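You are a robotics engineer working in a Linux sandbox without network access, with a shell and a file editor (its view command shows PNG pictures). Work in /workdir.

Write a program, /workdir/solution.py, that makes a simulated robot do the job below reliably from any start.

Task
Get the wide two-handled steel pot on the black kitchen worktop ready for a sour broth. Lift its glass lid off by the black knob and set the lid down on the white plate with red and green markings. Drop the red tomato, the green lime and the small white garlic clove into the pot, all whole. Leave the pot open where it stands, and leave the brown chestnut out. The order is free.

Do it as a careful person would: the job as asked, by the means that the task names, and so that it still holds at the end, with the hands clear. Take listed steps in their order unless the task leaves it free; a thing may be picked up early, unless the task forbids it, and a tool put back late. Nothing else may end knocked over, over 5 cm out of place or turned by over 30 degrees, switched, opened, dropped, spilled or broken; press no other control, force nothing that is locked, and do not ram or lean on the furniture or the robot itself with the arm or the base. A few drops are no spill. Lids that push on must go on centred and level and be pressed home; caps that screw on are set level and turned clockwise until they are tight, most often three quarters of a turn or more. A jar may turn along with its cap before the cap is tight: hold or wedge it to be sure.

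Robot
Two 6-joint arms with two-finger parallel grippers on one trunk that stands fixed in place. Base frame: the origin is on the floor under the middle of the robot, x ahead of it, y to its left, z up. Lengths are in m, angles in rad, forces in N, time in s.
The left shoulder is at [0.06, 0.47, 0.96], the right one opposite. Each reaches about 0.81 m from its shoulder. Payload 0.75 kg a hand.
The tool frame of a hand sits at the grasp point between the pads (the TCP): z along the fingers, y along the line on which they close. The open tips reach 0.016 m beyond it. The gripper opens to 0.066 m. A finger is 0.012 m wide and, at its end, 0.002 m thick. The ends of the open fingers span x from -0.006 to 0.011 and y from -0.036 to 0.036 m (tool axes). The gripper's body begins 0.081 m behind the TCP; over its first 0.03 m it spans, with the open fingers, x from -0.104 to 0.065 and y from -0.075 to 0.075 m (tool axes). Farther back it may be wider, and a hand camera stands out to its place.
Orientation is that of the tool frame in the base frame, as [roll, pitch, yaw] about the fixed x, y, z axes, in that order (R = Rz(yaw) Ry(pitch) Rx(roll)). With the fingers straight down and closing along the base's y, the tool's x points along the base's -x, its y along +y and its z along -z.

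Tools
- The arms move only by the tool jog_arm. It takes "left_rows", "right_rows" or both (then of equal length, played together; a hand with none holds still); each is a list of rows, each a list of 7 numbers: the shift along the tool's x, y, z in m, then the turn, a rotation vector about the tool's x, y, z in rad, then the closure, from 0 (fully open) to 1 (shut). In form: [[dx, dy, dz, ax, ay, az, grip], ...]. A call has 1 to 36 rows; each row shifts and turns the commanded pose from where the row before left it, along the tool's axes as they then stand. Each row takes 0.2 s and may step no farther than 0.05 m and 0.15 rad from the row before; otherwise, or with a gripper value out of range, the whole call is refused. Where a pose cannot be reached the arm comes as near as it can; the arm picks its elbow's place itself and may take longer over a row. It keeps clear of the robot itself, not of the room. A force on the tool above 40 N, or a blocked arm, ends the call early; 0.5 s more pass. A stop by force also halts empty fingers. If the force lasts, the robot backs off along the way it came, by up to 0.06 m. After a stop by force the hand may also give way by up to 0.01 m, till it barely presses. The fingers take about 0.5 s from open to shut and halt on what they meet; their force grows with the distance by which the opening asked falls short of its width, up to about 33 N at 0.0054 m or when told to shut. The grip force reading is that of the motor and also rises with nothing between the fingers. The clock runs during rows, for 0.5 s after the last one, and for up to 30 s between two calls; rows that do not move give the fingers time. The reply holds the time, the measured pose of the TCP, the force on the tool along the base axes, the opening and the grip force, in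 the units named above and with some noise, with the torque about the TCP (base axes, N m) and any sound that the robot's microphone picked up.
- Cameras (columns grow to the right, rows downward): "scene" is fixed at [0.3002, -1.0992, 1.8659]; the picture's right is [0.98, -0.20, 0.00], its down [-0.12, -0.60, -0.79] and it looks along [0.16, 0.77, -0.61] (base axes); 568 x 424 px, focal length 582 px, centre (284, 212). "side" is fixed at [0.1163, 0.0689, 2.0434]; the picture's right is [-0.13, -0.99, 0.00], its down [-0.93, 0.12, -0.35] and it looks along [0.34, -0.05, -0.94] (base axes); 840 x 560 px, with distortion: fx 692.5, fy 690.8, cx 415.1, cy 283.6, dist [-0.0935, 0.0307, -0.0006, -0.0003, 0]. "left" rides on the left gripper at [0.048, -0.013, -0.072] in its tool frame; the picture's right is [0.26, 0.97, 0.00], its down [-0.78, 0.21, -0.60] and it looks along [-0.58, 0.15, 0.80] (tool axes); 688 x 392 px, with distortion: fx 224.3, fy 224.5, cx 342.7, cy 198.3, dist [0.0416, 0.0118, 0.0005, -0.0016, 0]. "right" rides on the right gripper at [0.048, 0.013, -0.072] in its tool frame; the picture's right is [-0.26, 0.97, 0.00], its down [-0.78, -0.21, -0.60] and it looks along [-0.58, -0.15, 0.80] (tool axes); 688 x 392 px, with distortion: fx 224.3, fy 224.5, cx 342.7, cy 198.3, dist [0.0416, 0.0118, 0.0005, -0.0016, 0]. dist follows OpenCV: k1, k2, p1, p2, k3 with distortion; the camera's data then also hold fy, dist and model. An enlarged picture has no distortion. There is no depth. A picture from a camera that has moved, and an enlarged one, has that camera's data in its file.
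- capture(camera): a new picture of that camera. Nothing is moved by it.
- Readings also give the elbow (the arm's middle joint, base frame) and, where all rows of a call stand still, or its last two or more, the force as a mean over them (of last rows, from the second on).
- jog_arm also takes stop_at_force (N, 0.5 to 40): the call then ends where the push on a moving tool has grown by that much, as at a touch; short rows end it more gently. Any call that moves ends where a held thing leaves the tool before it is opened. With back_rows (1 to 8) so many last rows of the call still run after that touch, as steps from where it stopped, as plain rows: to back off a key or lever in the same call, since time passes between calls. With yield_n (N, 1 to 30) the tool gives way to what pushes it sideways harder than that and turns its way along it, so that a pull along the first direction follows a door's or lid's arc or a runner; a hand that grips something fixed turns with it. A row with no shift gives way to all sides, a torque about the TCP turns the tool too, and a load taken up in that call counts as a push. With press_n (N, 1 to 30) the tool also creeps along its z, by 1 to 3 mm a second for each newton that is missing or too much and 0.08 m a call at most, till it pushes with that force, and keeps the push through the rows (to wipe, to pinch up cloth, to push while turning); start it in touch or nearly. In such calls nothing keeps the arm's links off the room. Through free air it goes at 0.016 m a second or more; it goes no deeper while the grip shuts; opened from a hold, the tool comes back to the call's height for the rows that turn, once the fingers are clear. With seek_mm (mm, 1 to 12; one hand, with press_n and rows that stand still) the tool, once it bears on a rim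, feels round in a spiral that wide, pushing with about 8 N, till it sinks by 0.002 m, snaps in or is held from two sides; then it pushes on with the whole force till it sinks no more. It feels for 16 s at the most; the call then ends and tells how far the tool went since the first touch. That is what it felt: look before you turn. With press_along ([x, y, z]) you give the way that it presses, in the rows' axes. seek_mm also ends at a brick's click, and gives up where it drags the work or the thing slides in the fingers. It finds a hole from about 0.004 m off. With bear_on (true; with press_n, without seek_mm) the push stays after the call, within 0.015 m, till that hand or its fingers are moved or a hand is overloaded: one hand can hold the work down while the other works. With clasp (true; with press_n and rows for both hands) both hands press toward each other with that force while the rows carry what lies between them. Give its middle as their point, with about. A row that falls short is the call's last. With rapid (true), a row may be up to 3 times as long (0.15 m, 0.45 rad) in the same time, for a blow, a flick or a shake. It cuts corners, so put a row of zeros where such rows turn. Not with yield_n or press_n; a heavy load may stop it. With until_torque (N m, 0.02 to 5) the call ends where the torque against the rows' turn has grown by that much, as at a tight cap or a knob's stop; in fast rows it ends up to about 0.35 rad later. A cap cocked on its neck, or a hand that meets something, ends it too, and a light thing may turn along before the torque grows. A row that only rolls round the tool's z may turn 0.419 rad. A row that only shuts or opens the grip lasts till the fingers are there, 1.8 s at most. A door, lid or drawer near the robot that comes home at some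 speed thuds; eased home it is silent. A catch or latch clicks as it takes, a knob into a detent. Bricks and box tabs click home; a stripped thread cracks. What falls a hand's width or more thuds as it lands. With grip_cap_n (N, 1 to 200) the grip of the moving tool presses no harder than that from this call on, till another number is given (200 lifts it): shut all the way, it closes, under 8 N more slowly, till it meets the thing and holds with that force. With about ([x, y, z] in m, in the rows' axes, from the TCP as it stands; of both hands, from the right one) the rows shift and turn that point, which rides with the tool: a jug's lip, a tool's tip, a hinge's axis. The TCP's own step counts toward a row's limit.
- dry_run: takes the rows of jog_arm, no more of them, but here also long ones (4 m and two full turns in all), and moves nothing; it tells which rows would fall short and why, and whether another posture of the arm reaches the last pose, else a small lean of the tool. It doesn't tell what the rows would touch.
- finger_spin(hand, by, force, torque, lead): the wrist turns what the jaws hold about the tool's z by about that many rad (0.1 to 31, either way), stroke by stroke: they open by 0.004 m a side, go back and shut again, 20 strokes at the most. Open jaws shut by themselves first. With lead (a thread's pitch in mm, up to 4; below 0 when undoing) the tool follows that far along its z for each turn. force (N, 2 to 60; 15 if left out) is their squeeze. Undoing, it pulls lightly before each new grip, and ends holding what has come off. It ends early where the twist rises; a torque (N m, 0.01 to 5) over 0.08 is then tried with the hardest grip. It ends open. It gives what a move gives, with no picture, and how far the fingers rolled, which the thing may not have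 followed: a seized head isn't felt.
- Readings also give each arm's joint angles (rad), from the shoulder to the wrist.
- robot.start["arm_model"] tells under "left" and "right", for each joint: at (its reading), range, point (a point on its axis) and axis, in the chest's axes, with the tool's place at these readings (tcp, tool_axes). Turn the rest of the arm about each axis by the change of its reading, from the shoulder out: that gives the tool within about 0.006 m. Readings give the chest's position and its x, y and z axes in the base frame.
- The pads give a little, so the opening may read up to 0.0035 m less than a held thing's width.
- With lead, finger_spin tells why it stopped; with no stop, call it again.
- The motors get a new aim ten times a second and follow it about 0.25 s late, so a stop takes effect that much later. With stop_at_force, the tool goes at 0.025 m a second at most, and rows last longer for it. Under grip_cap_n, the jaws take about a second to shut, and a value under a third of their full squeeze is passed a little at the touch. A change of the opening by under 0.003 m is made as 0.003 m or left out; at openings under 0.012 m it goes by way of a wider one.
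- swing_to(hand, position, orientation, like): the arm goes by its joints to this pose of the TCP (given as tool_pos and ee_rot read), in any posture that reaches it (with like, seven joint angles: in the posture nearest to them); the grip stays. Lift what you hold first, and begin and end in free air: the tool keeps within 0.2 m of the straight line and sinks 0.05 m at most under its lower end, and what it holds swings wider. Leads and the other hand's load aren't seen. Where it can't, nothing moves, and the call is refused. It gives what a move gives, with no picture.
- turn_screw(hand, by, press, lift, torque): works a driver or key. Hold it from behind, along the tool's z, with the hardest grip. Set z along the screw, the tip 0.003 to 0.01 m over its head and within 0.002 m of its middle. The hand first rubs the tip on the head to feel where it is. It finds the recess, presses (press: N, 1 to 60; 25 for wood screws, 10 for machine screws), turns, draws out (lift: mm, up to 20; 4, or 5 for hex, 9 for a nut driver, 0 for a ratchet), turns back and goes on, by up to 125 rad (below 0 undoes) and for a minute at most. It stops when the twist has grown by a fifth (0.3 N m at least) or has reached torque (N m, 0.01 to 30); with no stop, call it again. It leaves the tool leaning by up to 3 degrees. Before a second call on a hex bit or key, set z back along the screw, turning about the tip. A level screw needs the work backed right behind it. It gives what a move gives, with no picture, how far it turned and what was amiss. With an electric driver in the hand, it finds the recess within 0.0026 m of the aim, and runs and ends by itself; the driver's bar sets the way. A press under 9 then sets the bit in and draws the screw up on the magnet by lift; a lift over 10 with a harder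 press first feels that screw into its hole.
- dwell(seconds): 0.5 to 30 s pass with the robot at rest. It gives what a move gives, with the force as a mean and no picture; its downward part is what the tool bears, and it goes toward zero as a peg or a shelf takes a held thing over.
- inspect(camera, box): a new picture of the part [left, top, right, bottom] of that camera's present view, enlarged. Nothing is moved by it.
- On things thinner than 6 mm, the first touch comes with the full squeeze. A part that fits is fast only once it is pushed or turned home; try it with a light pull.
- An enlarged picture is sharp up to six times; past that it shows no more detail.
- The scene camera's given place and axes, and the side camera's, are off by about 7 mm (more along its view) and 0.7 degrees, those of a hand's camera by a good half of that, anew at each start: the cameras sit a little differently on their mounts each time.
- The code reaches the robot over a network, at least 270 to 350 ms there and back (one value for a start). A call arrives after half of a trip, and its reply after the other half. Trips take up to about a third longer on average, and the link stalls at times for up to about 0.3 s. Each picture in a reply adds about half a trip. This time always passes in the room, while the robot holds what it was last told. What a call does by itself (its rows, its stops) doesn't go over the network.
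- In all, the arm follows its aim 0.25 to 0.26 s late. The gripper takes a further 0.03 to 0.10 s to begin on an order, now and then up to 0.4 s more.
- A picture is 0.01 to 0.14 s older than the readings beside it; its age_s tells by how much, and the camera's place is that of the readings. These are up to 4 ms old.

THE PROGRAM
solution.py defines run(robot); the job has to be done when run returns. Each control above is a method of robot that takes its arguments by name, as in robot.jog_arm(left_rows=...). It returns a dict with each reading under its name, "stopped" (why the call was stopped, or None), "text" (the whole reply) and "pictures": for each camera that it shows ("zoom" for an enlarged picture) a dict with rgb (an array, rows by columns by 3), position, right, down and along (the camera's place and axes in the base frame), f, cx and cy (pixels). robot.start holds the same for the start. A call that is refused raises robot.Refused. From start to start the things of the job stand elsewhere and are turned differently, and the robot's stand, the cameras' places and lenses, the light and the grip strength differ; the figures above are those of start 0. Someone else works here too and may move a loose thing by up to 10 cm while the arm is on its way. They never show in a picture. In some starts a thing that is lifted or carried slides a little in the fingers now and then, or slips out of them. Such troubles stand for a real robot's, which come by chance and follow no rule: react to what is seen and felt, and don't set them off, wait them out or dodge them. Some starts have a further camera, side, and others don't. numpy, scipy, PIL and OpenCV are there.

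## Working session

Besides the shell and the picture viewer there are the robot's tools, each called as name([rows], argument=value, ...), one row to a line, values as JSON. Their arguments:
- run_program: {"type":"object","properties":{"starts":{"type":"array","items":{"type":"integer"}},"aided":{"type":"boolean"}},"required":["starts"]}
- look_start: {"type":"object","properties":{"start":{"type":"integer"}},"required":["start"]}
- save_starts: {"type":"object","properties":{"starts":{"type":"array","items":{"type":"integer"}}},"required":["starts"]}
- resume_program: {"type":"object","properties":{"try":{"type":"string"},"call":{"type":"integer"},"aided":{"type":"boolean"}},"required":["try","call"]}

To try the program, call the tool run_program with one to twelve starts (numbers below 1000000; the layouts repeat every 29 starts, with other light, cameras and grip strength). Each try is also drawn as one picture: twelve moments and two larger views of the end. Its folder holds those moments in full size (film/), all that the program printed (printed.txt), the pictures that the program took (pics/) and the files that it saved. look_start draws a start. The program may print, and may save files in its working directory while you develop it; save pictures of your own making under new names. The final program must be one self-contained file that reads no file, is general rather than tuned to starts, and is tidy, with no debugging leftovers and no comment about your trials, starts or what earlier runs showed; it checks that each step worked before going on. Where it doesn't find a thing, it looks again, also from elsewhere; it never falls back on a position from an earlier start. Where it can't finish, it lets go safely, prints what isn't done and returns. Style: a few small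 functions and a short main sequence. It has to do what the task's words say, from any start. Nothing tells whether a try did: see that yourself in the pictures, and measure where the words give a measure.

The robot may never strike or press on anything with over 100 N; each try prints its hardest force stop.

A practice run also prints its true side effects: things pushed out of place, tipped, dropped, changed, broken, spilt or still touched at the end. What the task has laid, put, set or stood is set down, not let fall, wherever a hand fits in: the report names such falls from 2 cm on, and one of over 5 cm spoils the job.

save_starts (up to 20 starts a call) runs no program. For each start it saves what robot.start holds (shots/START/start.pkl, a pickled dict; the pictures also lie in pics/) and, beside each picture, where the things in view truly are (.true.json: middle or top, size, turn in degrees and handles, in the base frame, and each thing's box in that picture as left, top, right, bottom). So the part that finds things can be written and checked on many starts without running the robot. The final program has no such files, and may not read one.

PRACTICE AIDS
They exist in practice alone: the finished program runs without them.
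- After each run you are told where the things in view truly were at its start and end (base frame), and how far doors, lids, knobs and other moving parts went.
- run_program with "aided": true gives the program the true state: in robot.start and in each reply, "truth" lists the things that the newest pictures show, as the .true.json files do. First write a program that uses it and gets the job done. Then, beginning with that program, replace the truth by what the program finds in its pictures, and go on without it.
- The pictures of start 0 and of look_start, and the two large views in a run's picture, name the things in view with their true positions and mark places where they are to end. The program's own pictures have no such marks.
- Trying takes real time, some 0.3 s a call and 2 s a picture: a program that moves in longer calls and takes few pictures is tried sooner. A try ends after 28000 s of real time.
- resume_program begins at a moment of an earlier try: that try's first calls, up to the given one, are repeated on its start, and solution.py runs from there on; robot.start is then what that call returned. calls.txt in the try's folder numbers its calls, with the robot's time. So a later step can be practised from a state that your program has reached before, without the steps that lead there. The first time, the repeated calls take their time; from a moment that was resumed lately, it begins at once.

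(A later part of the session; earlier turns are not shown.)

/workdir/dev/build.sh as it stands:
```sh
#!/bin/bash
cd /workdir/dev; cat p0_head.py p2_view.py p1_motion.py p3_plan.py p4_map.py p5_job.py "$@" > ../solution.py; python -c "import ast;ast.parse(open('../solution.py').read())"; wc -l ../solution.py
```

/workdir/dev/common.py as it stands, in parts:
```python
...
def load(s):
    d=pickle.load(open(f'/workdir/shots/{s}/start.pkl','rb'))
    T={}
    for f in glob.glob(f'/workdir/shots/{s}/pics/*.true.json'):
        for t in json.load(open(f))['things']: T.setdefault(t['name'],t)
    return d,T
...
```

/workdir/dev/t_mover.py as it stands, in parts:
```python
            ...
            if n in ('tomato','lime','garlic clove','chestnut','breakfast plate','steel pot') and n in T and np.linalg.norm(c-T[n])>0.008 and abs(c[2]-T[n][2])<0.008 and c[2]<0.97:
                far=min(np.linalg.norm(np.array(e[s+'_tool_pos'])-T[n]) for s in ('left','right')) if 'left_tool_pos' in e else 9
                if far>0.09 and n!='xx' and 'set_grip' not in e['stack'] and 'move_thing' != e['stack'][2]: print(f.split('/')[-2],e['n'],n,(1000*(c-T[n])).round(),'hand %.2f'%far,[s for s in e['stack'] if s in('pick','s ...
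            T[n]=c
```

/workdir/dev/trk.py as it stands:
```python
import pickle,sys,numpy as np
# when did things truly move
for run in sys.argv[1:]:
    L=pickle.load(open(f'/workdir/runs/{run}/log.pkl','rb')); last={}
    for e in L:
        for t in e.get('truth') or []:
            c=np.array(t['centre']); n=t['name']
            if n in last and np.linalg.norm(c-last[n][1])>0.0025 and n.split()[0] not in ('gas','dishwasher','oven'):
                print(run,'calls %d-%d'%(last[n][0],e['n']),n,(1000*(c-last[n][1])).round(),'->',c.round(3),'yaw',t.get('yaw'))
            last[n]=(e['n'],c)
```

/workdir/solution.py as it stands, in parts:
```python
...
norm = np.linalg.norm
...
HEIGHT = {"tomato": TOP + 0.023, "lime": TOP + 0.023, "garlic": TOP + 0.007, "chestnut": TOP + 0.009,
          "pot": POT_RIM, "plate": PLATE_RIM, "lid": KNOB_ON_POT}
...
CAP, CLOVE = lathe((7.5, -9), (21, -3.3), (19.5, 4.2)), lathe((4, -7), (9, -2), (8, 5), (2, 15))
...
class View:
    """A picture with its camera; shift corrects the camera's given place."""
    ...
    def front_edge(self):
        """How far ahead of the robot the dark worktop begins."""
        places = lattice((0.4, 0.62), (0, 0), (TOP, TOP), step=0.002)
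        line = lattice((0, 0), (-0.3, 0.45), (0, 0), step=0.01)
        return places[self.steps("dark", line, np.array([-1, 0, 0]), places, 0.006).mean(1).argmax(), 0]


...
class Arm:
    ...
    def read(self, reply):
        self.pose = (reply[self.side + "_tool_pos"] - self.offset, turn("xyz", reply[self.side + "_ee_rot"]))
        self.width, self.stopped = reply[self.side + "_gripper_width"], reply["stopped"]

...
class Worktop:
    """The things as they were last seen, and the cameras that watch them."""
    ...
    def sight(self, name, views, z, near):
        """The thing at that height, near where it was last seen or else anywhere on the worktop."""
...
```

run_program(starts=[10023,10026,10027,10028], aided=true)

```text
start 10023: the program ran to its end; ended at 273 s after 115 calls; force stops 3, the hardest at 40 N; side effects: none; picture: runs/031_start10023/film.png
truly, at the start (base frame, m): steel pot lid middle [0.602, 0.041, 1.028], turned 96.0 degrees; breakfast plate middle [0.619, -0.28, 0.931], turned -154.0 degrees; tomato middle [0.525, 0.217, 0.944], turned 145.0 degrees; steel pot middle [0.602, 0.041, 0.962], turned -174.0 degrees; lime middle [0.62, 0.271, 0.943], turned 157.0 degrees; garlic clove middle [0.608, 0.372, 0.931], turned -28.0 degrees; dishwasher start button middle [0.509, 0.177, 0.806], slid to -0.0 (shut 0.0, open 0.002)
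truly, at the end (base frame, m): steel pot lid middle [0.618, -0.277, 0.966], turned 97.0 degrees; breakfast plate middle [0.619, -0.28, 0.931], turned -154.0 degrees; tomato middle [0.607, -0.002, 0.952], turned -159.0 degrees; steel pot middle [0.587, 0.026, 0.962], turned -175.0 degrees; lime middle [0.57, 0.038, 0.951], turned 132.0 degrees; garlic clove middle [0.542, 0.078, 0.931], turned 162.0 degrees
truly, parts that move: dishwasher start button slides from 0 (shut) to 2 (open) mm: -0 at the start, -0 to -0 on the way, -0 at the end; kettle switch turns from 0 (shut) to 14 (open) degrees: 0 at the start, 0 to 0 on the way, 0 at the end; kitchen top drawer slides from 0 (shut) to 410 (open) mm: 0 at the start, 0 to 0 on the way, 0 at the end; gas hob front left knob turns from 0 (shut) to 160 (open) degrees: 0 at the start, 0 to 0 on the way, 0 at the end
Trouble: the lid is not where it was seen
[call 30 stopped: stopped in row 4 (right hand): the force on the tool passed its limit at 40 N (the reading]
[call 31 stopped: stopped in row 3 (right hand): the force on the tool passed its limit at 40 N (the reading]
[call 32 stopped: stopped in row 4 (right hand): the force on the tool passed its limit at 40 N (the reading]
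liR liR toL liL gaL calls 115 pictures 51 time 271.9 side

start 10026: the program ran to its end; ended at 242 s after 104 calls; force stops 3, the hardest at 40 N; side effects: none; picture: runs/031_start10026/film.png
truly, at the start (base frame, m): steel pot lid middle [0.585, -0.139, 1.028], turned -90.0 degrees; breakfast plate middle [0.618, -0.405, 0.931], turned -93.0 degrees; tomato middle [0.583, 0.061, 0.944], turned 127.0 degrees; steel pot middle [0.585, -0.139, 0.962], turned 0.0 degrees; lime middle [0.587, 0.178, 0.943], turned 39.0 degrees; garlic clove middle [0.599, 0.352, 0.931], turned 179.0 degrees; dishwasher power button middle [0.509, 0.421, 0.806], slid to -0.0 (shut 0.0, open 0.002); dishwasher program dial middle [0.5, 0.359, 0.812], turned to 0.0 degrees (shut 0.0, open 240.0)
truly, at the end (base frame, m): steel pot lid middle [0.622, -0.42, 0.966], turned -94.0 degrees; breakfast plate middle [0.618, -0.405, 0.931], turned -93.0 degrees; tomato middle [0.536, -0.109, 0.952], turned 32.0 degrees; steel pot middle [0.585, -0.139, 0.962], turned 0.0 degrees; lime middle [0.609, -0.192, 0.945], turned 33.0 degrees; garlic clove middle [0.607, -0.113, 0.931], turned 70.0 degrees; dishwasher program dial middle [0.5, 0.359, 0.812], turned to 0.0 degrees (shut 0.0, open 240.0); gas hob front left knob middle [0.605, 0.725, 0.94], turned to 0.0 degrees (shut 0.0, open 160.0)
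truly, parts that move: dishwasher power button slides from 0 (shut) to 2 (open) mm: -0 at the start, -0 to -0 on the way, -0 at the end; dishwasher program dial turns from 0 (shut) to 240 (open) degrees: 0 at the start, 0 to 0 on the way, 0 at the end; gas hob front left knob turns from 0 (shut) to 160 (open) degrees: 0 at the start, 0 to 0 on the way, 0 at the end; kitchen top drawer slides from 0 (shut) to 410 (open) mm: 0 at the start, 0 to 0 on the way, 0 at the end; kettle switch turns from 0 (shut) to 14 (open) degrees: 0 at the start, 0 to 0 on the way, 0 at the end; gas hob back left knob turns from 0 (shut) to 160 (open) degrees: 0 at the start, 0 to 0 on the way, 0 at the end; gas hob back right knob turns from 0 (shut) to 160 (open) degrees: 0 at the start, 0 to 0 on the way, 0 at the end
[call 51 stopped: stopped in row 3 (left hand): the force on the tool passed its limit at 40 N (the readings]
[call 75 stopped: stopped in row 3 (left hand): the force on the tool passed its limit at 40 N (the readings]
[call 76 stopped: stopped in row 3 (left hand): the force on the tool passed its limit at 40 N (the readings]
liR toL liL gaL calls 104 pictures 46 time 240.3 side

start 10027: the program ran to its end; ended at 404 s after 148 calls; force stops 2, the hardest at 40 N; side effects: none; picture: runs/031_start10027/film.png
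truly, at the start (base frame, m): steel pot lid middle [0.585, -0.214, 1.028], turned -90.0 degrees; breakfast plate middle [0.605, -0.479, 0.931], turned -57.0 degrees; tomato middle [0.641, -0.039, 0.944], turned -96.0 degrees; steel pot middle [0.585, -0.214, 0.962], turned 0.0 degrees; lime middle [0.551, 0.033, 0.943], turned 141.0 degrees; garlic clove middle [0.62, 0.32, 0.931], turned -61.0 degrees; gas hob front left knob middle [0.605, 0.625, 0.94], turned to 0.0 degrees (shut 0.0, open 160.0)
truly, at the end (base frame, m): steel pot lid middle [0.607, -0.472, 0.966], turned -90.0 degrees; breakfast plate middle [0.605, -0.479, 0.931], turned -57.0 degrees; tomato middle [0.57, -0.272, 0.952], turned -19.0 degrees; steel pot middle [0.585, -0.214, 0.962], turned 0.0 degrees; lime middle [0.611, -0.169, 0.945], turned 157.0 degrees; garlic clove middle [0.557, -0.211, 0.931], turned -69.0 degrees; gas hob front left knob middle [0.605, 0.625, 0.94], turned to 0.0 degrees (shut 0.0, open 160.0)
truly, parts that move: gas hob front left knob turns from 0 (shut) to 160 (open) degrees: 0 at the start, 0 to 0 on the way, 0 at the end; dishwasher power button slides from 0 (shut) to 2 (open) mm: -0 at the start, -0 to -0 on the way, -0 at the end; dishwasher program dial turns from 0 (shut) to 240 (open) degrees: 0 at the start, 0 to 0 on the way, 0 at the end; oven temperature dial turns from 0 (shut) to 260 (open) degrees: 0 at the start, 0 to 0 on the way, 0 at the end; kitchen top drawer slides from 0 (shut) to 410 (open) mm: 0 at the start, 0 to 0 on the way, 0 at the end; kettle switch turns from 0 (shut) to 14 (open) degrees: 0 at the start, 0 to 0 on the way, 0 at the end; gas hob back left knob turns from 0 (shut) to 160 (open) degrees: 0 at the start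, 0 to 0 on the way, 0 at the end; gas hob back right knob turns from 0 (shut) to 160 (open) degrees: 0 at the start, 0 to 0 on the way, 0 at the end
[call 113 stopped: stopped in row 4 (left hand): the force on the tool passed its limit at 40 N (the readings]
[call 114 stopped: stopped in row 3 (left hand): the force on the tool passed its limit at 40 N (the readings]
liR liR gaL gaR toL toR calls 148 pictures 60 time 402.3 side

start 10028: the program ran to its end; ended at 344 s after 131 calls; force stops 0; side effects: none; picture: runs/031_start10028/film.png
truly, at the start (base frame, m): steel pot lid middle [0.585, -0.073, 1.028], turned -90.0 degrees; breakfast plate middle [0.602, -0.298, 0.931], turned 1.0 degrees; tomato middle [0.663, 0.107, 0.944], turned 36.0 degrees; steel pot middle [0.585, -0.073, 0.962], turned 0.0 degrees; lime middle [0.562, 0.184, 0.943], turned -142.0 degrees; garlic clove middle [0.53, 0.334, 0.931], turned -165.0 degrees
truly, at the end (base frame, m): steel pot lid middle [0.606, -0.295, 0.966], turned -90.0 degrees; breakfast plate middle [0.602, -0.298, 0.931], turned 1.0 degrees; tomato middle [0.58, -0.093, 0.951], turned -3.0 degrees; steel pot middle [0.585, -0.073, 0.962], turned 0.0 degrees; lime middle [0.521, -0.055, 0.952], turned -37.0 degrees; garlic clove middle [0.592, -0.038, 0.934], turned -162.0 degrees
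truly, parts that move: kitchen top drawer slides from 0 (shut) to 410 (open) mm: 0 at the start, 0 to 0 on the way, 0 at the end; dishwasher program dial turns from 0 (shut) to 240 (open) degrees: 0 at the start, 0 to 0 on the way, 0 at the end; kettle switch turns from 0 (shut) to 14 (open) degrees: 0 at the start, 0 to 0 on the way, 0 at the end; dishwasher power button slides from 0 (shut) to 2 (open) mm: -0 at the start, -0 to -0 on the way, -0 at the end; dishwasher start button slides from 0 (shut) to 2 (open) mm: -0 at the start, -0 to -0 on the way, -0 at the end
Trouble: the tomato is not where it was seen
Trouble: the lime is not where it was seen
Trouble: the garlic is not where it was seen
liR toL liL gaL toL liL gaL calls 131 pictures 62 time 342.6 side
```

```bash
cd /workdir/dev; ./build.sh >/dev/null; python3 trk.py 031_start10023 | head; echo; sed -n '/STEP/,$p' ../runs/031_start10023/notes.txt | grep -v "  see" | sed -n 1,52p | cut -c1-330
```

```text
031_start10023 calls 29-30 steel pot lid [-11. -12.   6.] -> [0.591 0.031 1.034] yaw 95.0
031_start10023 calls 29-30 steel pot [-8. -9.  0.] -> [0.594 0.032 0.962] yaw -175.0
031_start10023 calls 30-31 steel pot lid [-6. -7. -2.] -> [0.585 0.024 1.032] yaw 95.0
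031_start10023 calls 30-31 steel pot [-6. -5.  0.] -> [0.588 0.027 0.962] yaw -175.0
031_start10023 calls 31-32 steel pot lid [-4. -3.  7.] -> [0.581 0.021 1.039] yaw 96.0
031_start10023 calls 32-33 steel pot lid [-3. -2. 10.] -> [0.578 0.019 1.049] yaw 96.0
031_start10023 calls 33-34 steel pot lid [-5. -2. 21.] -> [0.573 0.017 1.07 ] yaw 96.0
031_start10023 calls 34-35 steel pot lid [  44. -291.   16.] -> [ 0.617 -0.274  1.086] yaw 97.0
031_start10023 calls 37-38 steel pot lid [ -1.  -2. -84.] -> [ 0.616 -0.276  1.002] yaw 98.0
031_start10023 calls 38-39 steel pot lid [ 0. -5. -6.] -> [ 0.616 -0.281  0.996] yaw 97.0

[8] STEP right lid goal [0.611, -0.289, 0.989] tilt 64 bend 0.54 room 0.026 front 0.478 cpu 0.1
[9]   move r travel [0.498, -0.04, 1.12] err [0.9, -1.1, 1.7] bend 1.19 sag [-1, 17, 3, -9, 0, -2] w 0.0661
[10]   move r travel [0.498, -0.04, 1.055] err [1.2, -0.6, -0.1] bend 1.35 sag [-2, 19, 1, -19, 3, 12] w 0.0661
[13] LOOK knob [0.587, 0.056, 1.06] score 0.44 range 0.225 from guess [-5.6, 24.4, 8.2] ('from truth', [-15.3, 15.3, 8.2])
[13]    offset [0.0, 0.0, 0.0]
[14]   move r travel [0.499, -0.041, 1.12] err [-0.6, 1.0, -2.4] bend 1.19 sag [0, 23, -3, -9, 12, 4] w 0.0661
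[15]   move r travel [0.38, -0.47, 1.17] err [-5.0, 2.0, 7.7] bend 1.83 sag [-2, -4, 3, 7, 2, -4] w 0.0661
[17] STEP right lid goal [0.611, -0.289, 0.989] tilt 64 bend 0.54 room 0.026 front 0.478 cpu 0.3
[18]   move r travel [0.498, -0.04, 1.12] err [-2.0, -1.2, 1.1] bend 1.20 sag [5, 12, 11, -25, 5, 21] w 0.0661
[19]   move r travel [0.498, -0.04, 1.055] err [3.0, 0.2, -0.3] bend 1.34 sag [-1, 19, 3, -7, 0, 0] w 0.0661
[22] LOOK knob [0.586, 0.055, 1.06] score 0.44 range 0.222 from guess [-6.6, 23.4, 8.1] ('from truth', [-16.2, 14.3, 8.1])
[22]    offset [-6.6, 23.4, 8.1]
[23]   move r settle [0.546, -0.004, 1.055] err [-1.5, 1.2, -1.2] bend 0.92 sag [3, 20, 1, -9, 6, 2] w 0.0661
[24] LOOK knob [0.598, 0.031, 1.051] score 0.42 range 0.159 from guess [6.0, -1.0, -1.1] ('from truth', [-3.6, -10.1, -1.1])
[24]    offset [-0.5, 22.4, 7.0]
[25]   move r settle [0.567, 0.013, 1.055] err [1.2, -0.7, 0.6] bend 0.69 sag [-1, 20, 1, 2, 3, -6] w 0.0661
[26] LOOK knob [0.595, 0.031, 1.051] score 0.44 range 0.128 from guess [2.9, -0.6, -1.5] ('from truth', [-6.7, -9.7, -1.5])
[26]    offset [2.3, 21.8, 5.6]
[27]   move r settle [0.593, 0.033, 1.055] err [0.2, 1.4, -1.5] bend 0.19 sag [1, 39, -33, 6, 20, -18] w 0.0661
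[28] GRIP right 1.0 w 0.0392 [0.596, 0.034, 1.051]
[29] GRIP right 1.0 w 0.0392 [0.596, 0.034, 1.051]
[30] STOP stopped in row 4 (right hand): the force on the tool passed its limit at 40 N (the readings are from after the stop); the commanded pose is now the measured one
[30] says: stopped in row 4 (right hand): the force on the tool passed its limit at 40 N (the readings are from after the stop); the commanded pose is now the measured one
[31] STOP stopped in row 3 (right hand): the force on the tool passed its limit at 40 N (the readings are from after the stop); the commanded pose is now the measured one
[31] says: stopped in row 3 (right hand): the force on the tool passed its limit at 40 N (the readings are from after the stop); the commanded pose is now the measured one
[32] STOP stopped in row 4 (right hand): the force on the tool passed its limit at 40 N (the readings are from after the stop); the commanded pose is now the measured one
[32] says: stopped in row 4 (right hand): the force on the tool passed its limit at 40 N (the readings are from after the stop); the commanded pose is now the measured one
[33]   move r settle [0.566, 0.006, 1.095] err [3.6, 3.1, -22.7] bend 0.58 sag [-2, 50, 8, 5, -10, -3] w 0.0392
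[34]   move r settle [0.566, 0.006, 1.095] err [-1.4, 0.8, -0.9] bend 0.58 sag [2, 49, 12, -6, -9, 5] w 0.0392
[35]   move r carry [0.612, -0.288, 1.095] err [-1.2, 2.1, 7.3] bend 1.31 sag [2, 42, 10, 29, -7, -29] w 0.0392
[38]   move r settle [0.612, -0.288, 1.012] err [0.3, 3.3, 4.4] bend 1.48 sag [7, 40, 7, 52, -8, -57] w 0.0386
[39]   move r settle [0.612, -0.288, 1.012] err [0.4, -2.2, -1.3] bend 1.49 sag [3, 40, 8, 42, -8, -49] w 0.0386
[40]   move r set_down [0.612, -0.288, 0.986] err [1.6, -0.6, 5.5] bend 1.52 sag [0, 36, 1, 44, -1, -53] w 0.0386
[41] GRIP right 0.0 w 0.0658 [0.613, -0.288, 0.99]
[42]   move r set_down [0.612, -0.288, 1.06] err [-2.4, 2.2, -3.0] bend 1.40 sag [4, 35, 10, 50, -1, -55] w 0.0658
[43]   move r travel [0.61, -0.286, 1.12] err [-1.1, -3.9, -0.5] bend 1.26 sag [3, 24, 27, 36, -19, -37] w 0.0658
[44]   move r travel [0.378, -0.492, 1.165] err [-4.6, -8.1, 4.5] bend 1.83 sag [-9, -3, 43, 6, -37, -1] w 0.0658
[46] STEP left tomato goal None tilt 32 bend 1.47 room 0.040 front 0.478 cpu 0.7
[47]   move l travel [0.462, 0.238, 1.12] err [1.0, 3.3, 5.6] bend 1.26 sag [9, 15, -8, -5, 10, 0] w 0.0661
[48]   move l travel [0.462, 0.238, 1.046] err [-1.1, -0.0, -0.6] bend 1.52 sag [8, 13, -4, -4, 10, 3] w 0.0661
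[51] LOOK tomato [0.522, 0.218, 0.952] score 0.55 range 0.195 from guess [7.1, 10.5, 8.8] ('from truth', [-3.2, 0.8, 8.8])
[51]    offset [7.1, 10.5, 8.8]
[52]   move l settle [0.489, 0.222, 0.995] err [-1.4, -3.3, -0.3] bend 1.49 sag [4, 15, -6, -18, 11, 7] w 0.0661
[53] LOOK tomato [0.517, 0.205, 0.937] score 0.51 range 0.149 from guess [2.0, -1.9, -6.4] ('from truth', [-8.3, -11.6, -6.4])
[53]    offset [9.2, 8.7, 2.4]
[54]   move l settle [0.502, 0.215, 0.973] err [0.1, -0.7, 0.8] bend 1.48 sag [4, 12, -3, -20, 4, 13] w 0.0661
[55] LOOK tomato [0.514, 0.206, 0.943] score 0.50 range 0.118 from guess [-0.7, -1.5, -0.1] ('from truth', [-11.0, -11.3, -0.1])
[55]    offset [8.4, 7.1, 2.3]
[56]   move l settle [0.517, 0.206, 0.945] err [-1.2, -0.2, -0.9] bend 1.46 sag [-2, 11, 3, -2, 0, -9] w 0.0661
[57] GRIP left 1.0 w 0.0515 [0.517, 0.204, 0.944]
[58] GRIP left 1.0 w 0.0521 [0.517, 0.204, 0.944]
[59]   move l settle [0.517, 0.206, 1.06] err [-0.1, 1.6, -3.6] bend 1.18 sag [4, 13, 9, -12, 1, 4] w 0.0521
```

```bash
cd /workdir/dev; python3 trk.py 031_start10028 | head -12; grep -E "STEP|LOOK|offset|camera shift" ../runs/031_start10028/notes.txt | cut -c1-200; grep -E "see (tomato|lime|garlic)" ../runs/031_start10028/notes.txt | head -6;  for s in 10026 10027; do grep -B2 -A2 STOP ../runs/031_start$s/notes.txt | grep -v says | cut -c1-200; done
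```

```text
031_start10028 calls 20-21 steel pot lid [ 0.  1. 34.] -> [ 0.584 -0.071  1.062] yaw -90.0
031_start10028 calls 21-22 steel pot lid [  21. -228.    8.] -> [ 0.605 -0.299  1.07 ] yaw -90.0
031_start10028 calls 24-25 steel pot lid [  0.   2. -78.] -> [ 0.605 -0.297  0.992] yaw -90.0
031_start10028 calls 25-26 steel pot lid [  1.   2. -26.] -> [ 0.606 -0.295  0.966] yaw -90.0
031_start10028 calls 73-74 tomato [-36.  21. 110.] -> [0.627 0.127 1.056] yaw 35.0
031_start10028 calls 74-75 tomato [ -63. -192.    6.] -> [ 0.564 -0.065  1.062] yaw -7.0
031_start10028 calls 77-78 tomato [  5.  -2. -25.] -> [ 0.569 -0.068  1.036] yaw -7.0
031_start10028 calls 78-79 tomato [ 11. -25. -85.] -> [ 0.58  -0.093  0.951] yaw -3.0
031_start10028 calls 94-95 lime [ 2. -5.  0.] -> [0.564 0.179 0.943] yaw -147.0
031_start10028 calls 96-97 lime [-22.  15. 114.] -> [0.542 0.195 1.057] yaw -147.0
031_start10028 calls 97-98 lime [   7. -274.   -2.] -> [ 0.549 -0.079  1.055] yaw 133.0
031_start10028 calls 100-101 lime [ 10.  -5. -35.] -> [ 0.559 -0.084  1.018] yaw 133.0
[2] camera shift [6.6, -3.3, -2.2]
[4] camera shift [11.4, 2.7, -5.7]
[8] STEP right lid goal [0.614, -0.297, 0.989] tilt 58 bend 0.97 room 0.034 front 0.494 cpu 0.0
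[13] LOOK knob [0.582, -0.073, 1.056] score 0.44 range 0.205 from guess [-11.1, -1.9, 3.9] ('from truth', [-3.0, -0.5, 3.9])
[13]    offset [-11.1, -1.9, 3.9]
[15] LOOK knob [0.592, -0.069, 1.051] score 0.41 range 0.153 from guess [-1.5, 2.6, -0.5] ('from truth', [6.6, 4.0, -0.5])
[15]    offset [-12.6, 0.7, 3.4]
[17] LOOK knob [0.593, -0.071, 1.051] score 0.42 range 0.127 from guess [-0.3, 0.6, -0.7] ('from truth', [7.8, 2.0, -0.7])
[17]    offset [-12.9, 1.2, 2.7]
[32] STEP left tomato goal None tilt 50 bend 0.59 room 0.022 front 0.494 cpu 0.9
[37] LOOK tomato [0.656, 0.086, 0.957] score 0.54 range 0.186 from guess [-12.5, -31.5, 13.9] ('from truth', [-6.7, -20.6, 13.9])
[37]    offset [0.0, 0.0, 0.0]
[41] STEP left lime goal None tilt 32 bend 0.95 room 0.037 front 0.494 cpu 0.8
[46] LOOK lime [0.564, 0.167, 0.948] score 0.60 range 0.180 from guess [-0.1, -35.4, 5.2] ('from truth', [2.3, -17.1, 5.2])
[46]    offset [0.0, 0.0, 0.0]
[50] STEP left garlic goal None tilt 32 bend 1.68 room 0.035 front 0.494 cpu 0.9
[55] LOOK clove [0.531, 0.332, 0.945] score 0.69 range 0.204 from guess [-1.0, -21.8, 18.4] ('from truth', [0.6, -2.5, 18.4])
[55]    offset [-1.0, -21.8, 18.4]
[57] LOOK clove [0.531, 0.349, 0.922] score 0.70 range 0.160 from guess [-0.9, -4.6, -5.2] ('from truth', [0.7, 14.7, -5.2])
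[57]    offset [0.0, 0.0, 0.0]
[61] STEP left tomato goal None tilt 50 bend 0.59 room 0.021 front 0.494 cpu 0.5
[66] LOOK tomato [0.656, 0.087, 0.957] score 0.55 range 0.190 from guess [-12.5, -31.9, 13.8] ('from truth', [-6.7, -20.5, 13.8])
[66]    offset [-12.5, -31.9, 13.8]
[68] LOOK tomato [0.668, 0.121, 0.94] score 0.49 range 0.145 from guess [-1.0, 3.0, -2.8] ('from truth', [4.8, 14.4, -2.8])
[68]    offset [-13.5, -28.9, 10.9]
[70] LOOK tomato [0.669, 0.12, 0.943] score 0.41 range 0.119 from guess [-0.2, 1.7, -0.3] ('from truth', [5.6, 13.1, -0.3])
[70]    offset [-13.6, -27.2, 10.6]
[84] STEP left lime goal None tilt 32 bend 0.84 room 0.037 front 0.494 cpu 0.7
[89] LOOK lime [0.577, 0.193, 0.937] score 0.59 range 0.205 from guess [12.6, -9.2, -5.6] ('from truth', [15.1, 9.1, -5.6])
[89]    offset [-1.0, -36.4, 5.0]
[91] LOOK lime [0.562, 0.205, 0.94] score 0.55 range 0.143 from guess [-2.6, 2.7, -3.1] ('from truth', [-0.1, 20.9, -3.1])
[91]    offset [-3.6, -33.8, 1.9]
[93] LOOK lime [0.563, 0.203, 0.942] score 0.51 range 0.116 from guess [-1.6, 0.8, -1.2] ('from truth', [0.9, 19.1, -1.2])
[93]    offset [-5.1, -32.9, 0.7]
[107] STEP left garlic goal None tilt 32 bend 1.66 room 0.035 front 0.494 cpu 0.7
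[112] LOOK clove [0.536, 0.362, 0.941] score 0.69 range 0.206 from guess [3.9, 8.8, 14.4] ('from truth', [5.5, 28.1, 14.4])
[112]    offset [-1.3, -24.1, 15.0]
[114] LOOK clove [0.531, 0.353, 0.924] score 0.68 range 0.160 from guess [-0.4, -0.1, -2.9] ('from truth', [1.3, 19.2, -2.9])
[114]    offset [-1.7, -24.2, 12.1]
[116] LOOK clove [0.532, 0.353, 0.924] score 0.66 range 0.134 from guess [0.3, -0.5, -3.0] ('from truth', [1.9, 18.8, -3.0])
[116]    offset [-1.4, -24.7, 9.1]
[8]   see tomato ([0.669, 0.118, 0.943], 0.55, [5.8, 10.9, 0.0]) 
[8]   see lime ([0.564, 0.202, 0.943], 0.6, [1.9, 18.3, 0.0]) 
[8]   see garlic ([0.532, 0.353, 0.927], 0.69, [1.7, 19.3, 0.0]) 
[12]   see tomato ([0.669, 0.118, 0.943], 0.55, [5.7, 10.9, 0.0]) 
[12]   see lime ([0.564, 0.202, 0.943], 0.6, [2.0, 17.8, 0.0]) 
[12]   see garlic ([0.532, 0.353, 0.927], 0.69, [1.7, 19.3, 0.0]) 
[49]   move l settle [0.563, -0.108, 1.035] err [0.9, 0.7, -4.1] bend 0.45 sag [-4, 25, -1, 45, 4, -32] w 0.0509
[50] GRIP left 0.0 w 0.0660 [0.563, -0.108, 1.032]
[51] STOP stopped in row 3 (left hand): the force on the tool passed its limit at 40 N (the readings are from after the stop); the commanded pose is now the measured one
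[52]   move l move_thing [0.553, -0.096, 1.06] err [3.5, -2.1, -18.1] bend 0.55 sag [4, 53, -15, -26, 9, 21] w 0.0660
--
[73]   move l settle [0.563, -0.108, 1.035] err [-0.3, -0.5, -6.3] bend 0.38 sag [1, 38, 3, -20, -3, 9] w 0.0468
[74] GRIP left 0.0 w 0.0658 [0.563, -0.109, 1.029]
[75] STOP stopped in row 3 (left hand): the force on the tool passed its limit at 40 N (the readings are from after the stop); the commanded pose is now the measured one
[76] STOP stopped in row 3 (left hand): the force on the tool passed its limit at 40 N (the readings are from after the stop); the commanded pose is now the measured one
[77]   move l move_thing [0.549, -0.091, 1.06] err [2.1, -3.3, -19.1] bend 0.57 sag [-1, 53, -13, 2, 11, 0] w 0.0658
[111] GRIP left 1.0 w 0.0535 [0.644, -0.028, 0.95]
[112] GRIP left 1.0 w 0.0542 [0.644, -0.028, 0.95]
[113] STOP stopped in row 4 (left hand): the force on the tool passed its limit at 40 N (the readings are from after the stop); the commanded pose is now the measured one
[114] STOP stopped in row 3 (left hand): the force on the tool passed its limit at 40 N (the readings are from after the stop); the commanded pose is now the measured one
[115]   move l settle [0.606, 0.004, 1.06] err [-0.5, -3.1, -15.1] bend 0.60 sag [-3, 35, 15, -7, -10, 10] w 0.0548
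```

```bash
cd /workdir/runs; grep -l "slipped" */printed.txt | while read f; do d=$(dirname $f); echo "$d fault=$(grep -c -i 'fault' $d/solution.py) $(grep slipped $f | tr '\n' ';') $(grep 'Not done' $f | tr '\n' ';')"; done; ls /workdir/shots | wc -l; cat /workdir/dev/t_set.py | head -40
```

```text
011_start22 fault=3 Trouble: the tomato slipped out of the fingers; 
015_start900009 fault=3 Trouble: the garlic slipped out of the fingers; Not done: the garlic is not in the pot.;
020_start0 fault=7 Trouble: the lid slipped out of the fingers;Trouble: the garlic slipped out of the fingers; 
020_start1 fault=7 Trouble: the lid slipped out of the fingers;Trouble: the lime slipped out of the fingers; 
020_start16 fault=7 Trouble: the tomato slipped out of the fingers;Trouble: the lime slipped out of the fingers; 
020_start2 fault=7 Trouble: the lid slipped out of the fingers; 
020_start5 fault=7 Trouble: the lid slipped out of the fingers; Not done: the lid is not on the plate.;
020_start9 fault=7 Trouble: the lid slipped out of the fingers;Trouble: the garlic slipped out of the fingers; 
021_start20 fault=7 Trouble: the tomato slipped out of the fingers; 
021_start23 fault=7 Trouble: the garlic slipped out of the fingers; 
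021_start38 fault=7 Trouble: the lid slipped out of the fingers; 
024_start10011 fault=3 Trouble: the tomato slipped out of the fingers; Not done: the tomato is not in the pot.;
60
import re,glob,sys,numpy as np,ast
for f in sorted(sum([glob.glob(f'/workdir/runs/{p}_*/notes.txt') for p in sys.argv[1:]],[])):
    L=open(f).read().split('\n')
    for i,l in enumerate(L):
        m=re.search(r'STEP (\w+) (\w+) goal (\[.*?\])',l)
        if m and m.group(2)!='lid':
            j=next((k for k in range(i+1,len(L)) if 'STEP' in L[k] or ('GRIP' in L[k] and ' 0.0 ' in L[k])),None)
            if j is None or 'STEP' in L[j]: continue
            goal=ast.literal_eval(m.group(3)); out=[]
            for k in range(j-6,j):
                mm=re.search(r'move . \w+ (\[.*?\]) err (\[.*?\]).* w ([\d.]+)',L[k])
                if mm:
                    p=ast.literal_eval(mm.group(1)); e=ast.literal_eval(mm.group(2))
                    if p[2]<0.99: out.append('z%.3f%+.1f w%.1f'%(p[2],e[2],1000*float(mm.group(3))))
                if 'STOP' in L[k]: out.append('STOP')
            nxt=next((L[k] for k in range(j,len(L)) if 'see '+m.group(2) in L[k]),'')
            print(f.split('/')[-2],m.group(2),goal,' | '.join(out),'->',nxt.split('see')[-1][:60])
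```

```bash
cd /workdir/dev; cat > t_pair.py <<'E'
import sys,pickle,json,numpy as np,importlib.util,glob
from multiprocessing import Pool
spec=importlib.util.spec_from_file_location('S','/workdir/solution.py'); S=importlib.util.module_from_spec(spec); spec.loader.exec_module(S)
from PIL import Image
def pic(f):
    d=json.load(open(f[:-4]+'.json')); d['rgb']=np.array(Image.open(f).convert('RGB'))
    if 'dist' in d: d['dist']=np.array(d['dist'])
    return d
NAMES = dict(tomato='tomato', lime='lime', garlic='garlic clove', plate='breakfast plate', lid='steel pot lid')
def one(run):
    class R: start={'pictures':{'side':0,'scene':0}}
    try:
        L=pickle.load(open(run+'/log.pkl','rb'))
        a=sorted(glob.glob(run+'/pics/*_side.png'))[1]; b=sorted(glob.glob(run+'/pics/*_scene.png'))[1]
    except Exception: return None
    tr={}
    for e in L[:7]:
        for t in e.get('truth') or []: tr[t['name']]=np.array(t['centre'])
    top=S.Worktop(R,None); vs=[S.View(pic(a)),S.View(pic(b))]; top.front=vs[0].front_edge(); out={}
    for n in NAMES:
        s=[top.sight(n,[v],S.HEIGHT[n],False) for v in vs]
        if all(s) and NAMES[n] in tr: out[n]=[(x.place-tr[NAMES[n]])[:2] for x in s]+[s[0].score,s[1].score]
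    return run,out
runs={}
for r in sorted(glob.glob('/workdir/runs/0[01][0-9]_*')+glob.glob('/workdir/runs/02[01]_*')+glob.glob('/workdir/runs/031_*')): runs[r.split('_')[-1]]=r
with Pool(4) as p: res=[x for x in p.map(one,list(runs.values())) if x]
pickle.dump(res,open('/tmp/pair.pkl','wb'))
print(len(res))
for n in NAMES:
    rows=[(o[n],o['lid']) for r,o in res if n in o and 'lid' in o and S.norm(o[n][0]-o[n][1])<0.07 and S.norm(o['lid'][0]-o['lid'][1])<0.06]
    side=np.array([S.norm(a[0]) for a,l in rows]); sc=np.array([S.norm(a[1]+l[0]-l[1]) for a,l in rows]); d=np.array([S.norm(a[1]+l[0]-l[1]-a[0]) for a,l in rows])
    f=lambda v:(1000*np.percentile(v,[50,90,100])).round()
    print(n,len(rows),'side err',f(side),'shifted scene err',f(sc),'disagree',f(d),'scene wins',np.mean([a[3]>a[2] for a,l in rows]).round(2))
E
time python3 t_pair.py
```

```text
49
tomato 49 side err [ 6. 11. 14.] shifted scene err [ 7. 12. 19.] disagree [ 4.  8. 14.] scene wins 0.59
lime 49 side err [ 6. 13. 15.] shifted scene err [ 8. 15. 24.] disagree [ 5. 14. 22.] scene wins 0.82
garlic 41 side err [ 7. 12. 16.] shifted scene err [ 9. 16. 25.] disagree [ 6. 15. 28.] scene wins 0.83
plate 49 side err [ 7. 12. 15.] shifted scene err [ 9. 19. 21.] disagree [ 7. 14. 17.] scene wins 0.1
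lid 49 side err [ 6. 11. 14.] shifted scene err [ 6. 11. 14.] disagree [0. 0. 0.] scene wins 0.04
real	3m10.966s
user	6m9.290s
sys	0m2.363s
```

```bash
cd /workdir/dev; cat > t_mov.py <<'E'
import pickle,glob,numpy as np
seen=set()
for f in sorted(glob.glob('/workdir/runs/*/log.pkl')):
    run=f.split('/')[-2]
    if open(f.replace('log.pkl','solution.py')).read().count('fault')>3: continue
    try: L=pickle.load(open(f,'rb'))
    except Exception: continue
    last={}
    for e in L:
        for t in e.get('truth') or []:
            c=np.array(t['centre']); n=t['name']
            if n in last and np.linalg.norm((c-last[n][1])[:2])>0.012 and abs(c[2]-last[n][1][2])<0.002 and (c[2]<0.95 or n=='steel pot') and n.split()[0] not in ('gas','dishwasher','oven'):
                tcp=min(np.linalg.norm(np.array(e[s+'_tool_pos'])-c) for s in ('left','right')) if 'left_tool_pos' in e else -1
                key=(run.split('_')[1],n)
                if key not in seen: print(run,'calls %d-%d'%(last[n][0],e['n']),n,(1000*(c-last[n][1])[:2]).round(),'hand %.2f'%tcp,e.get('stack',[''])[:4])
                seen.add(key)
            last[n]=(e['n'],c)
E
python3 t_mov.py | cut -c1-170 | head -70
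```

```text
Traceback (most recent call last):
  File "/workdir/dev/t_mov.py", line 17, in <module>
    last[n]=(e['n'],c)
             ~^^^^^
KeyError: 'n'
```

```bash
cd /workdir/dev; sed -i "s/    for e in L:/    for i,e in enumerate(L):\n        e.setdefault('n',i)/" t_mov.py; python3 t_mov.py | cut -c1-150 | head -70
```

```text
Traceback (most recent call last):
  File "/workdir/dev/t_mov.py", line 10, in <module>
    e.setdefault('n',i)
    ^^^^^^^^^^^^
AttributeError: 'tuple' object has no attribute 'setdefault'
```

```bash
cd /workdir/dev; sed -i "s/        e.setdefault('n',i)/        if not isinstance(e,dict): break\n        e.setdefault('n',i)/" t_mov.py; python3 t_mov.py | cut -c1-150 | head -70
```

```text
005_start0 calls 122-123 tomato [-18.  37.] hand 0.08 ['']
005_start0 calls 117-160 garlic clove [-31. -32.] hand -1.00 ['']
005_start18 calls 66-67 garlic clove [ 2. 12.] hand 0.01 ['']
011_start25 calls 42-43 tomato [-29. -52.] hand 0.09 ['jog', 'move', 'move2', 'settle']
012_start24 calls 108-109 lime [20. -1.] hand 0.04 ['jog', 'set_grip', 'grip2', 'pick']
012_start26 calls 36-37 tomato [-64.  70.] hand 0.07 ['jog', 'move', 'move2', 'settle']
013_start15 calls 102-103 garlic clove [-6. 18.] hand 0.11 ['jog', 'set_grip', 'grip2', 'let_go']
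013_start17 calls 32-33 tomato [50. 15.] hand 0.09 ['jog', 'move', 'move2', 'settle']
013_start17 calls 115-116 garlic clove [ 10. -12.] hand 0.08 ['jog', 'set_grip', 'grip2', 'let_go']
013_start53 calls 137-138 garlic clove [51.  1.] hand 0.13 ['jog', 'set_grip', 'grip2', 'let_go']
013_start6 calls 98-99 garlic clove [ -9. -10.] hand 0.11 ['jog', 'set_grip', 'grip2', 'let_go']
014_start30 calls 37-38 tomato [63. 70.] hand 0.12 ['jog', 'move', 'move2', 'settle']
014_start32 calls 65-66 lime [14.  5.] hand 0.01 ['jog', 'set_grip', 'grip2', 'pick']
014_start36 calls 91-92 garlic clove [-30. -10.] hand 0.11 ['jog', 'set_grip', 'grip2', 'let_go']
014_start39 calls 80-81 garlic clove [-29.   6.] hand 0.07 ['jog', 'move', 'move2', 'settle']
014_start40 calls 33-34 tomato [-13. -36.] hand 0.10 ['jog', 'move', 'move2', 'travel']
014_start55 calls 34-35 tomato [-46. -20.] hand -1.00 ['views', 'survey', 'pick', 'move_thing']
015_start40004 calls 37-38 tomato [-59.   1.] hand 0.07 ['jog', 'move', 'move2', 'settle']
015_start700007 calls 39-40 tomato [ 33. -81.] hand 0.13 ['jog', 'move', 'move2', 'settle']
015_start800008 calls 130-131 garlic clove [-12.  12.] hand 0.01 ['jog', 'set_grip', 'grip2', 'pick']
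019_start111 calls 37-38 tomato [-54.  30.] hand 0.05 ['jog', 'move', 'move2', 'settle']
019_start222 calls 85-86 garlic clove [60. 13.] hand -1.00 ['picture', 'view', 'look', 'look2']
019_start24 calls 175-176 garlic clove [  4. -31.] hand 0.10 ['jog', 'set_grip', 'grip2', 'let_go']
019_start45 calls 87-88 garlic clove [-1. 54.] hand 0.07 ['jog', 'move', 'move2', 'settle']
019_start53 calls 38-39 tomato [-76.  41.] hand 0.06 ['jog', 'move', 'move2', 'settle']
019_start555 calls 109-110 garlic clove [54. 29.] hand -1.00 ['picture', 'view', 'look', 'look2']
019_start700007 calls 63-64 garlic clove [-36. -69.] hand 0.09 ['jog', 'move', 'move2', 'settle']
025_start10005 calls 92-93 garlic clove [ 16. -54.] hand 0.11 ['jog', 'move', 'move2', 'settle']
025_start10011 calls 117-118 garlic clove [-2. 27.] hand 0.11 ['jog', 'set_grip', 'grip2', 'let_go']
031_start10023 calls 29-30 steel pot [-8. -9.] hand 0.10 ['jog', 'move', 'move2', 'settle']
```

```bash
cd /workdir/dev; cat exp_hold.py; sed -n 60,72p ../runs/024_start10011/calls.txt; for r in 026 027 028 029; do echo == $r; ls -d ../runs/${r}_*; tail -1 ../runs/${r}_*/solution.py; tail -8 ../runs/${r}_*/printed.txt | cut -c1-260; done
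```

```text
import numpy as np
from scipy.spatial.transform import Rotation
def show(r, tag):
    R = Rotation.from_euler('xyz', r['right_ee_rot']).as_matrix(); p = np.array(r['right_tool_pos'])
    g = [t for t in r.get('truth', []) if t['name'] == 'tomato']
    print(tag, 't %.1f' % r['time_s'], p.round(4), 'w', r['right_gripper_width'], 'f', r['right_finger_force'], (g[0]['centre'], (1000 * (np.array(g[0]['centre']) - p) @ R).round(1)) if g else None, (r['stopped'] or '')[:70])
    return R
def run(robot):
    R = show(robot.start, 'start')
    if CAP: show(robot.jog_arm(right_rows=[[0, 0, 0, 0, 0, 0, 1]] * 4, grip_cap_n=CAP), 'grip')
    for k, (v, n) in enumerate(WAY):
        r = robot.jog_arm(right_rows=[[*(np.array(v) / n @ R).tolist(), 0, 0, 0, 1]] * n); show(r, k)
        if r['stopped']: break
    for k in range(2): show(robot.jog_arm(right_rows=[[0, 0, 0, 0, 0, 0, 1]]), 'after')
60 165.7 s jog_arm
61 166.0 s capture
62 167.8 s jog_arm
63 168.1 s capture
64 170.0 s jog_arm
65 172.6 s jog_arm
66 174.3 s jog_arm
67 178.0 s jog_arm
68 179.4 s jog_arm
69 181.4 s jog_arm
70 183.0 s jog_arm
71 187.5 s jog_arm
72 187.8 s capture
== 026
../runs/026_start10011
    robot.capture(camera='right')
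right_mean force: [-3.11, -4.42, 2.31]
right_wrist_torque: [-0.04, 0.23, -0.1]
right_gripper_width: 0.0532
right_finger_force: 5.1
right_joint angles: [0.897, 0.857, 0.0, 0.869, -0.449, 0.517, 0.545]
right_elbow: [0.226, -0.2622, 1.1119]
right joints allow a turn about the tool's z of: [2.443, -3.491]
[('tomato', [0.545, 0.061, 0.945])]
== 027
../runs/027_start10011
    robot.capture(camera='right')
right_gripper_width: 0.0284
right_finger_force: 0.1
right_joint angles: [0.901, 0.71, 0.0, 0.782, -0.328, 0.731, 0.405]
right_elbow: [0.21, -0.2809, 1.149]
right joints allow a turn about the tool's z of: [2.618, -3.316]
heard: thud
stopped in row 10 (right hand): the held thing left the tool; the commanded pose is now the measured one
[('tomato', [0.154, -0.09, 0.072])]
== 028
../runs/028_start10011
CAP, WAY = 2, [((-0.02, -0.02, 0.12), 11), ((0.05, -0.2, 0), 12)]
start t 174.3 [0.5428 0.0658 0.9504] w 0.0532 f 5.1 ([0.545, 0.061, 0.945], array([ 5.1, -5.2,  2.2])) 
grip t 175.9 [0.5428 0.0658 0.9502] w 0.0536 f 4.2 ([0.545, 0.061, 0.944], array([ 5.7, -5.2,  2.7])) 
0 t 179.4 [0.5263 0.0471 1.0436] w 0.0393 f 0.2 ([0.373, -0.031, 0.046], array([898.6,  40.7, 464.3])) stopped in row 11 (right hand): the held thing left the tool; the comm
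after t 180.4 [0.5265 0.0469 1.0435] w 0.0241 f 0.0 ([0.336, -0.002, 0.026], array([921.7,  88.7, 465.4])) 
after t 181.7 [0.5262 0.047  1.0431] w 0.0009 f 0.1 ([0.343, 0.001, 0.026], array([916.1,  84.2, 473.2])) 
== 029
../runs/029_start10011
CAP, WAY = 0, [((-0.0035, -0.0035, 0.02), 2)] * 7
1 t 176.7 [0.5374 0.0591 0.9592] w 0.053 f 5.2 ([0.54, 0.054, 0.954], array([ 4.8, -5.6,  2.5])) 
2 t 178.0 [0.5342 0.0551 0.9773] w 0.053 f 4.6 ([0.536, 0.051, 0.972], array([ 4.8, -4.3,  2.5])) 
3 t 179.7 [0.5306 0.0517 0.9971] w 0.0542 f 2.6 ([0.531, 0.046, 0.981], array([14.7, -4.6,  7.4])) 
4 t 180.9 [0.5282 0.0489 1.0162] w 0.0542 f 3.2 ([0.529, 0.043, 1.0], array([14.6, -5. ,  7.7])) 
5 t 182.2 [0.5253 0.0458 1.0369] w 0.0542 f 2.6 ([0.526, 0.04, 1.02], array([15.2, -4.8,  8.1])) 
6 t 183.4 [0.5225 0.0431 1.057 ] w 0.0542 f 2.7 ([0.523, 0.037, 1.04], array([15.5, -5. ,  7.9])) 
after t 184.4 [0.5223 0.0431 1.0578] w 0.0542 f 2.1 ([0.523, 0.037, 1.041], array([15.2, -5.1,  7.9])) 
after t 185.4 [0.5223 0.0434 1.0589] w 0.0542 f 2.8 ([0.523, 0.038, 1.042], array([15.1, -4.5,  8.2])) 
```

```bash
cd /workdir/dev; cat > exp_hold2.py <<'E'
import numpy as np
from scipy.spatial.transform import Rotation
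def show(r, tag):
    R = Rotation.from_euler('xyz', r['right_ee_rot']).as_matrix(); p = np.array(r['right_tool_pos'])
    g = [t for t in r.get('truth', []) if t['name'] == 'tomato']
    print(tag, 't %.1f' % r['time_s'], p.round(4), 'w', r['right_gripper_width'], 'f', r['right_finger_force'], (g[0]['centre'], (1000 * (np.array(g[0]['centre']) - p) @ R).round(1)) if g else None, (r['stopped'] or '')[:70])
    return R
def run(robot):
    R = show(robot.start, 'start')
    c = 1 - (robot.start['right_gripper_width'] - SHORT) / 0.066
    show(robot.jog_arm(right_rows=[[0, 0, 0, 0, 0, 0, c]] * 4, grip_cap_n=CAP), 'grip')
    for k, (v, n) in enumerate(WAY):
        r = robot.jog_arm(right_rows=[[*(np.array(v) / n @ R).tolist(), 0, 0, 0, c]] * n); show(r, k)
        if r['stopped']: break
    for k in range(2): show(robot.jog_arm(right_rows=[[0, 0, 0, 0, 0, 0, c]]), 'after')
E
(cat exp_hold2.py; echo "SHORT, CAP, WAY = 0.0015, 4, [((-0.02, -0.02, 0.12), 11), ((0.05, -0.2, 0), 12)]") > ../solution.py
```

```text
(no output)
```

resume_program(try="runs/024_start10011", call=66, aided=true)

```text
start 10011: the program ran to its end; ended at 183 s after 4 calls; force stops 0; side effects: none; picture: runs/032_start10011/film.png
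truly, at the start (base frame, m): steel pot lid middle [0.585, -0.148, 1.028], turned -90.0 degrees; breakfast plate middle [0.59, -0.358, 0.931], turned -90.0 degrees; tomato middle [0.581, 0.057, 0.944], turned -101.0 degrees; steel pot middle [0.585, -0.148, 0.962], turned 0.0 degrees; lime middle [0.535, 0.209, 0.943], turned 147.0 degrees; garlic clove middle [0.498, 0.347, 0.931], turned -134.0 degrees; dishwasher program dial middle [0.5, 0.459, 0.812], turned to 0.0 degrees (shut 0.0, open 240.0); dishwasher power button middle [0.509, 0.522, 0.806], slid to -0.0 (shut 0.0, open 0.002)
truly, at the end (base frame, m): steel pot lid middle [0.592, -0.361, 0.966], turned -90.0 degrees; breakfast plate middle [0.59, -0.358, 0.931], turned -90.0 degrees; tomato middle [0.514, 0.039, 0.948], turned -52.0 degrees; steel pot middle [0.585, -0.148, 0.962], turned 0.0 degrees; lime middle [0.535, 0.209, 0.943], turned 147.0 degrees; garlic clove middle [0.498, 0.347, 0.931], turned -134.0 degrees; chestnut middle [0.698, 0.133, 0.929], turned -90.0 degrees; dishwasher start button middle [0.509, 0.177, 0.806], slid to -0.0 (shut 0.0, open 0.002); kitchen top drawer middle [0.722, -0.12, 0.764], slid to 0.0 (shut 0.0, open 0.41); dishwasher program dial middle [0.5, 0.459, 0.812], turned to 0.0 degrees (shut 0.0, open 240.0); dishwasher power button middle [0.509, 0.522, 0.806], slid to -0.0 (shut 0.0, open 0.002)
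truly, parts that move: dishwasher program dial turns from 0 (shut) to 240 (open) degrees: 0 at the start, 0 to 0 on the way, 0 at the end; dishwasher power button slides from 0 (shut) to 2 (open) mm: -0 at the start, -0 to -0 on the way, -0 at the end; dishwasher start button slides from 0 (shut) to 2 (open) mm: -0 at the start, -0 to -0 on the way, -0 at the end; kitchen top drawer slides from 0 (shut) to 410 (open) mm: 0 at the start, 0 to 0 on the way, 0 at the end; kettle switch turns from 0 (shut) to 14 (open) degrees: 0 at the start, 0 to 0 on the way, 0 at the end
start t 174.3 [0.5428 0.0658 0.9504] w 0.0532 f 5.1 ([0.545, 0.061, 0.945], array([ 5.1, -5.2,  2.2])) 
grip t 176.7 [0.543  0.0656 0.9505] w 0.0532 f 5.4 ([0.545, 0.061, 0.945], array([ 5.2, -4.9,  2.3])) 
0 t 180.5 [0.5268 0.0472 1.0388] w 0.053 f 0.2 ([0.514, 0.039, 0.948], array([81.4,  2.3, 42.9])) stopped in row 11 (right hand): the held thing left the tool; the comm
after t 181.6 [0.5267 0.0472 1.0385] w 0.053 f 0.0 ([0.514, 0.039, 0.948], array([81. ,  2.3, 42.9])) 
after t 182.6 [0.5267 0.0472 1.0383] w 0.053 f 0.1 ([0.514, 0.039, 0.948], array([80.9,  2.3, 42.8]))
```

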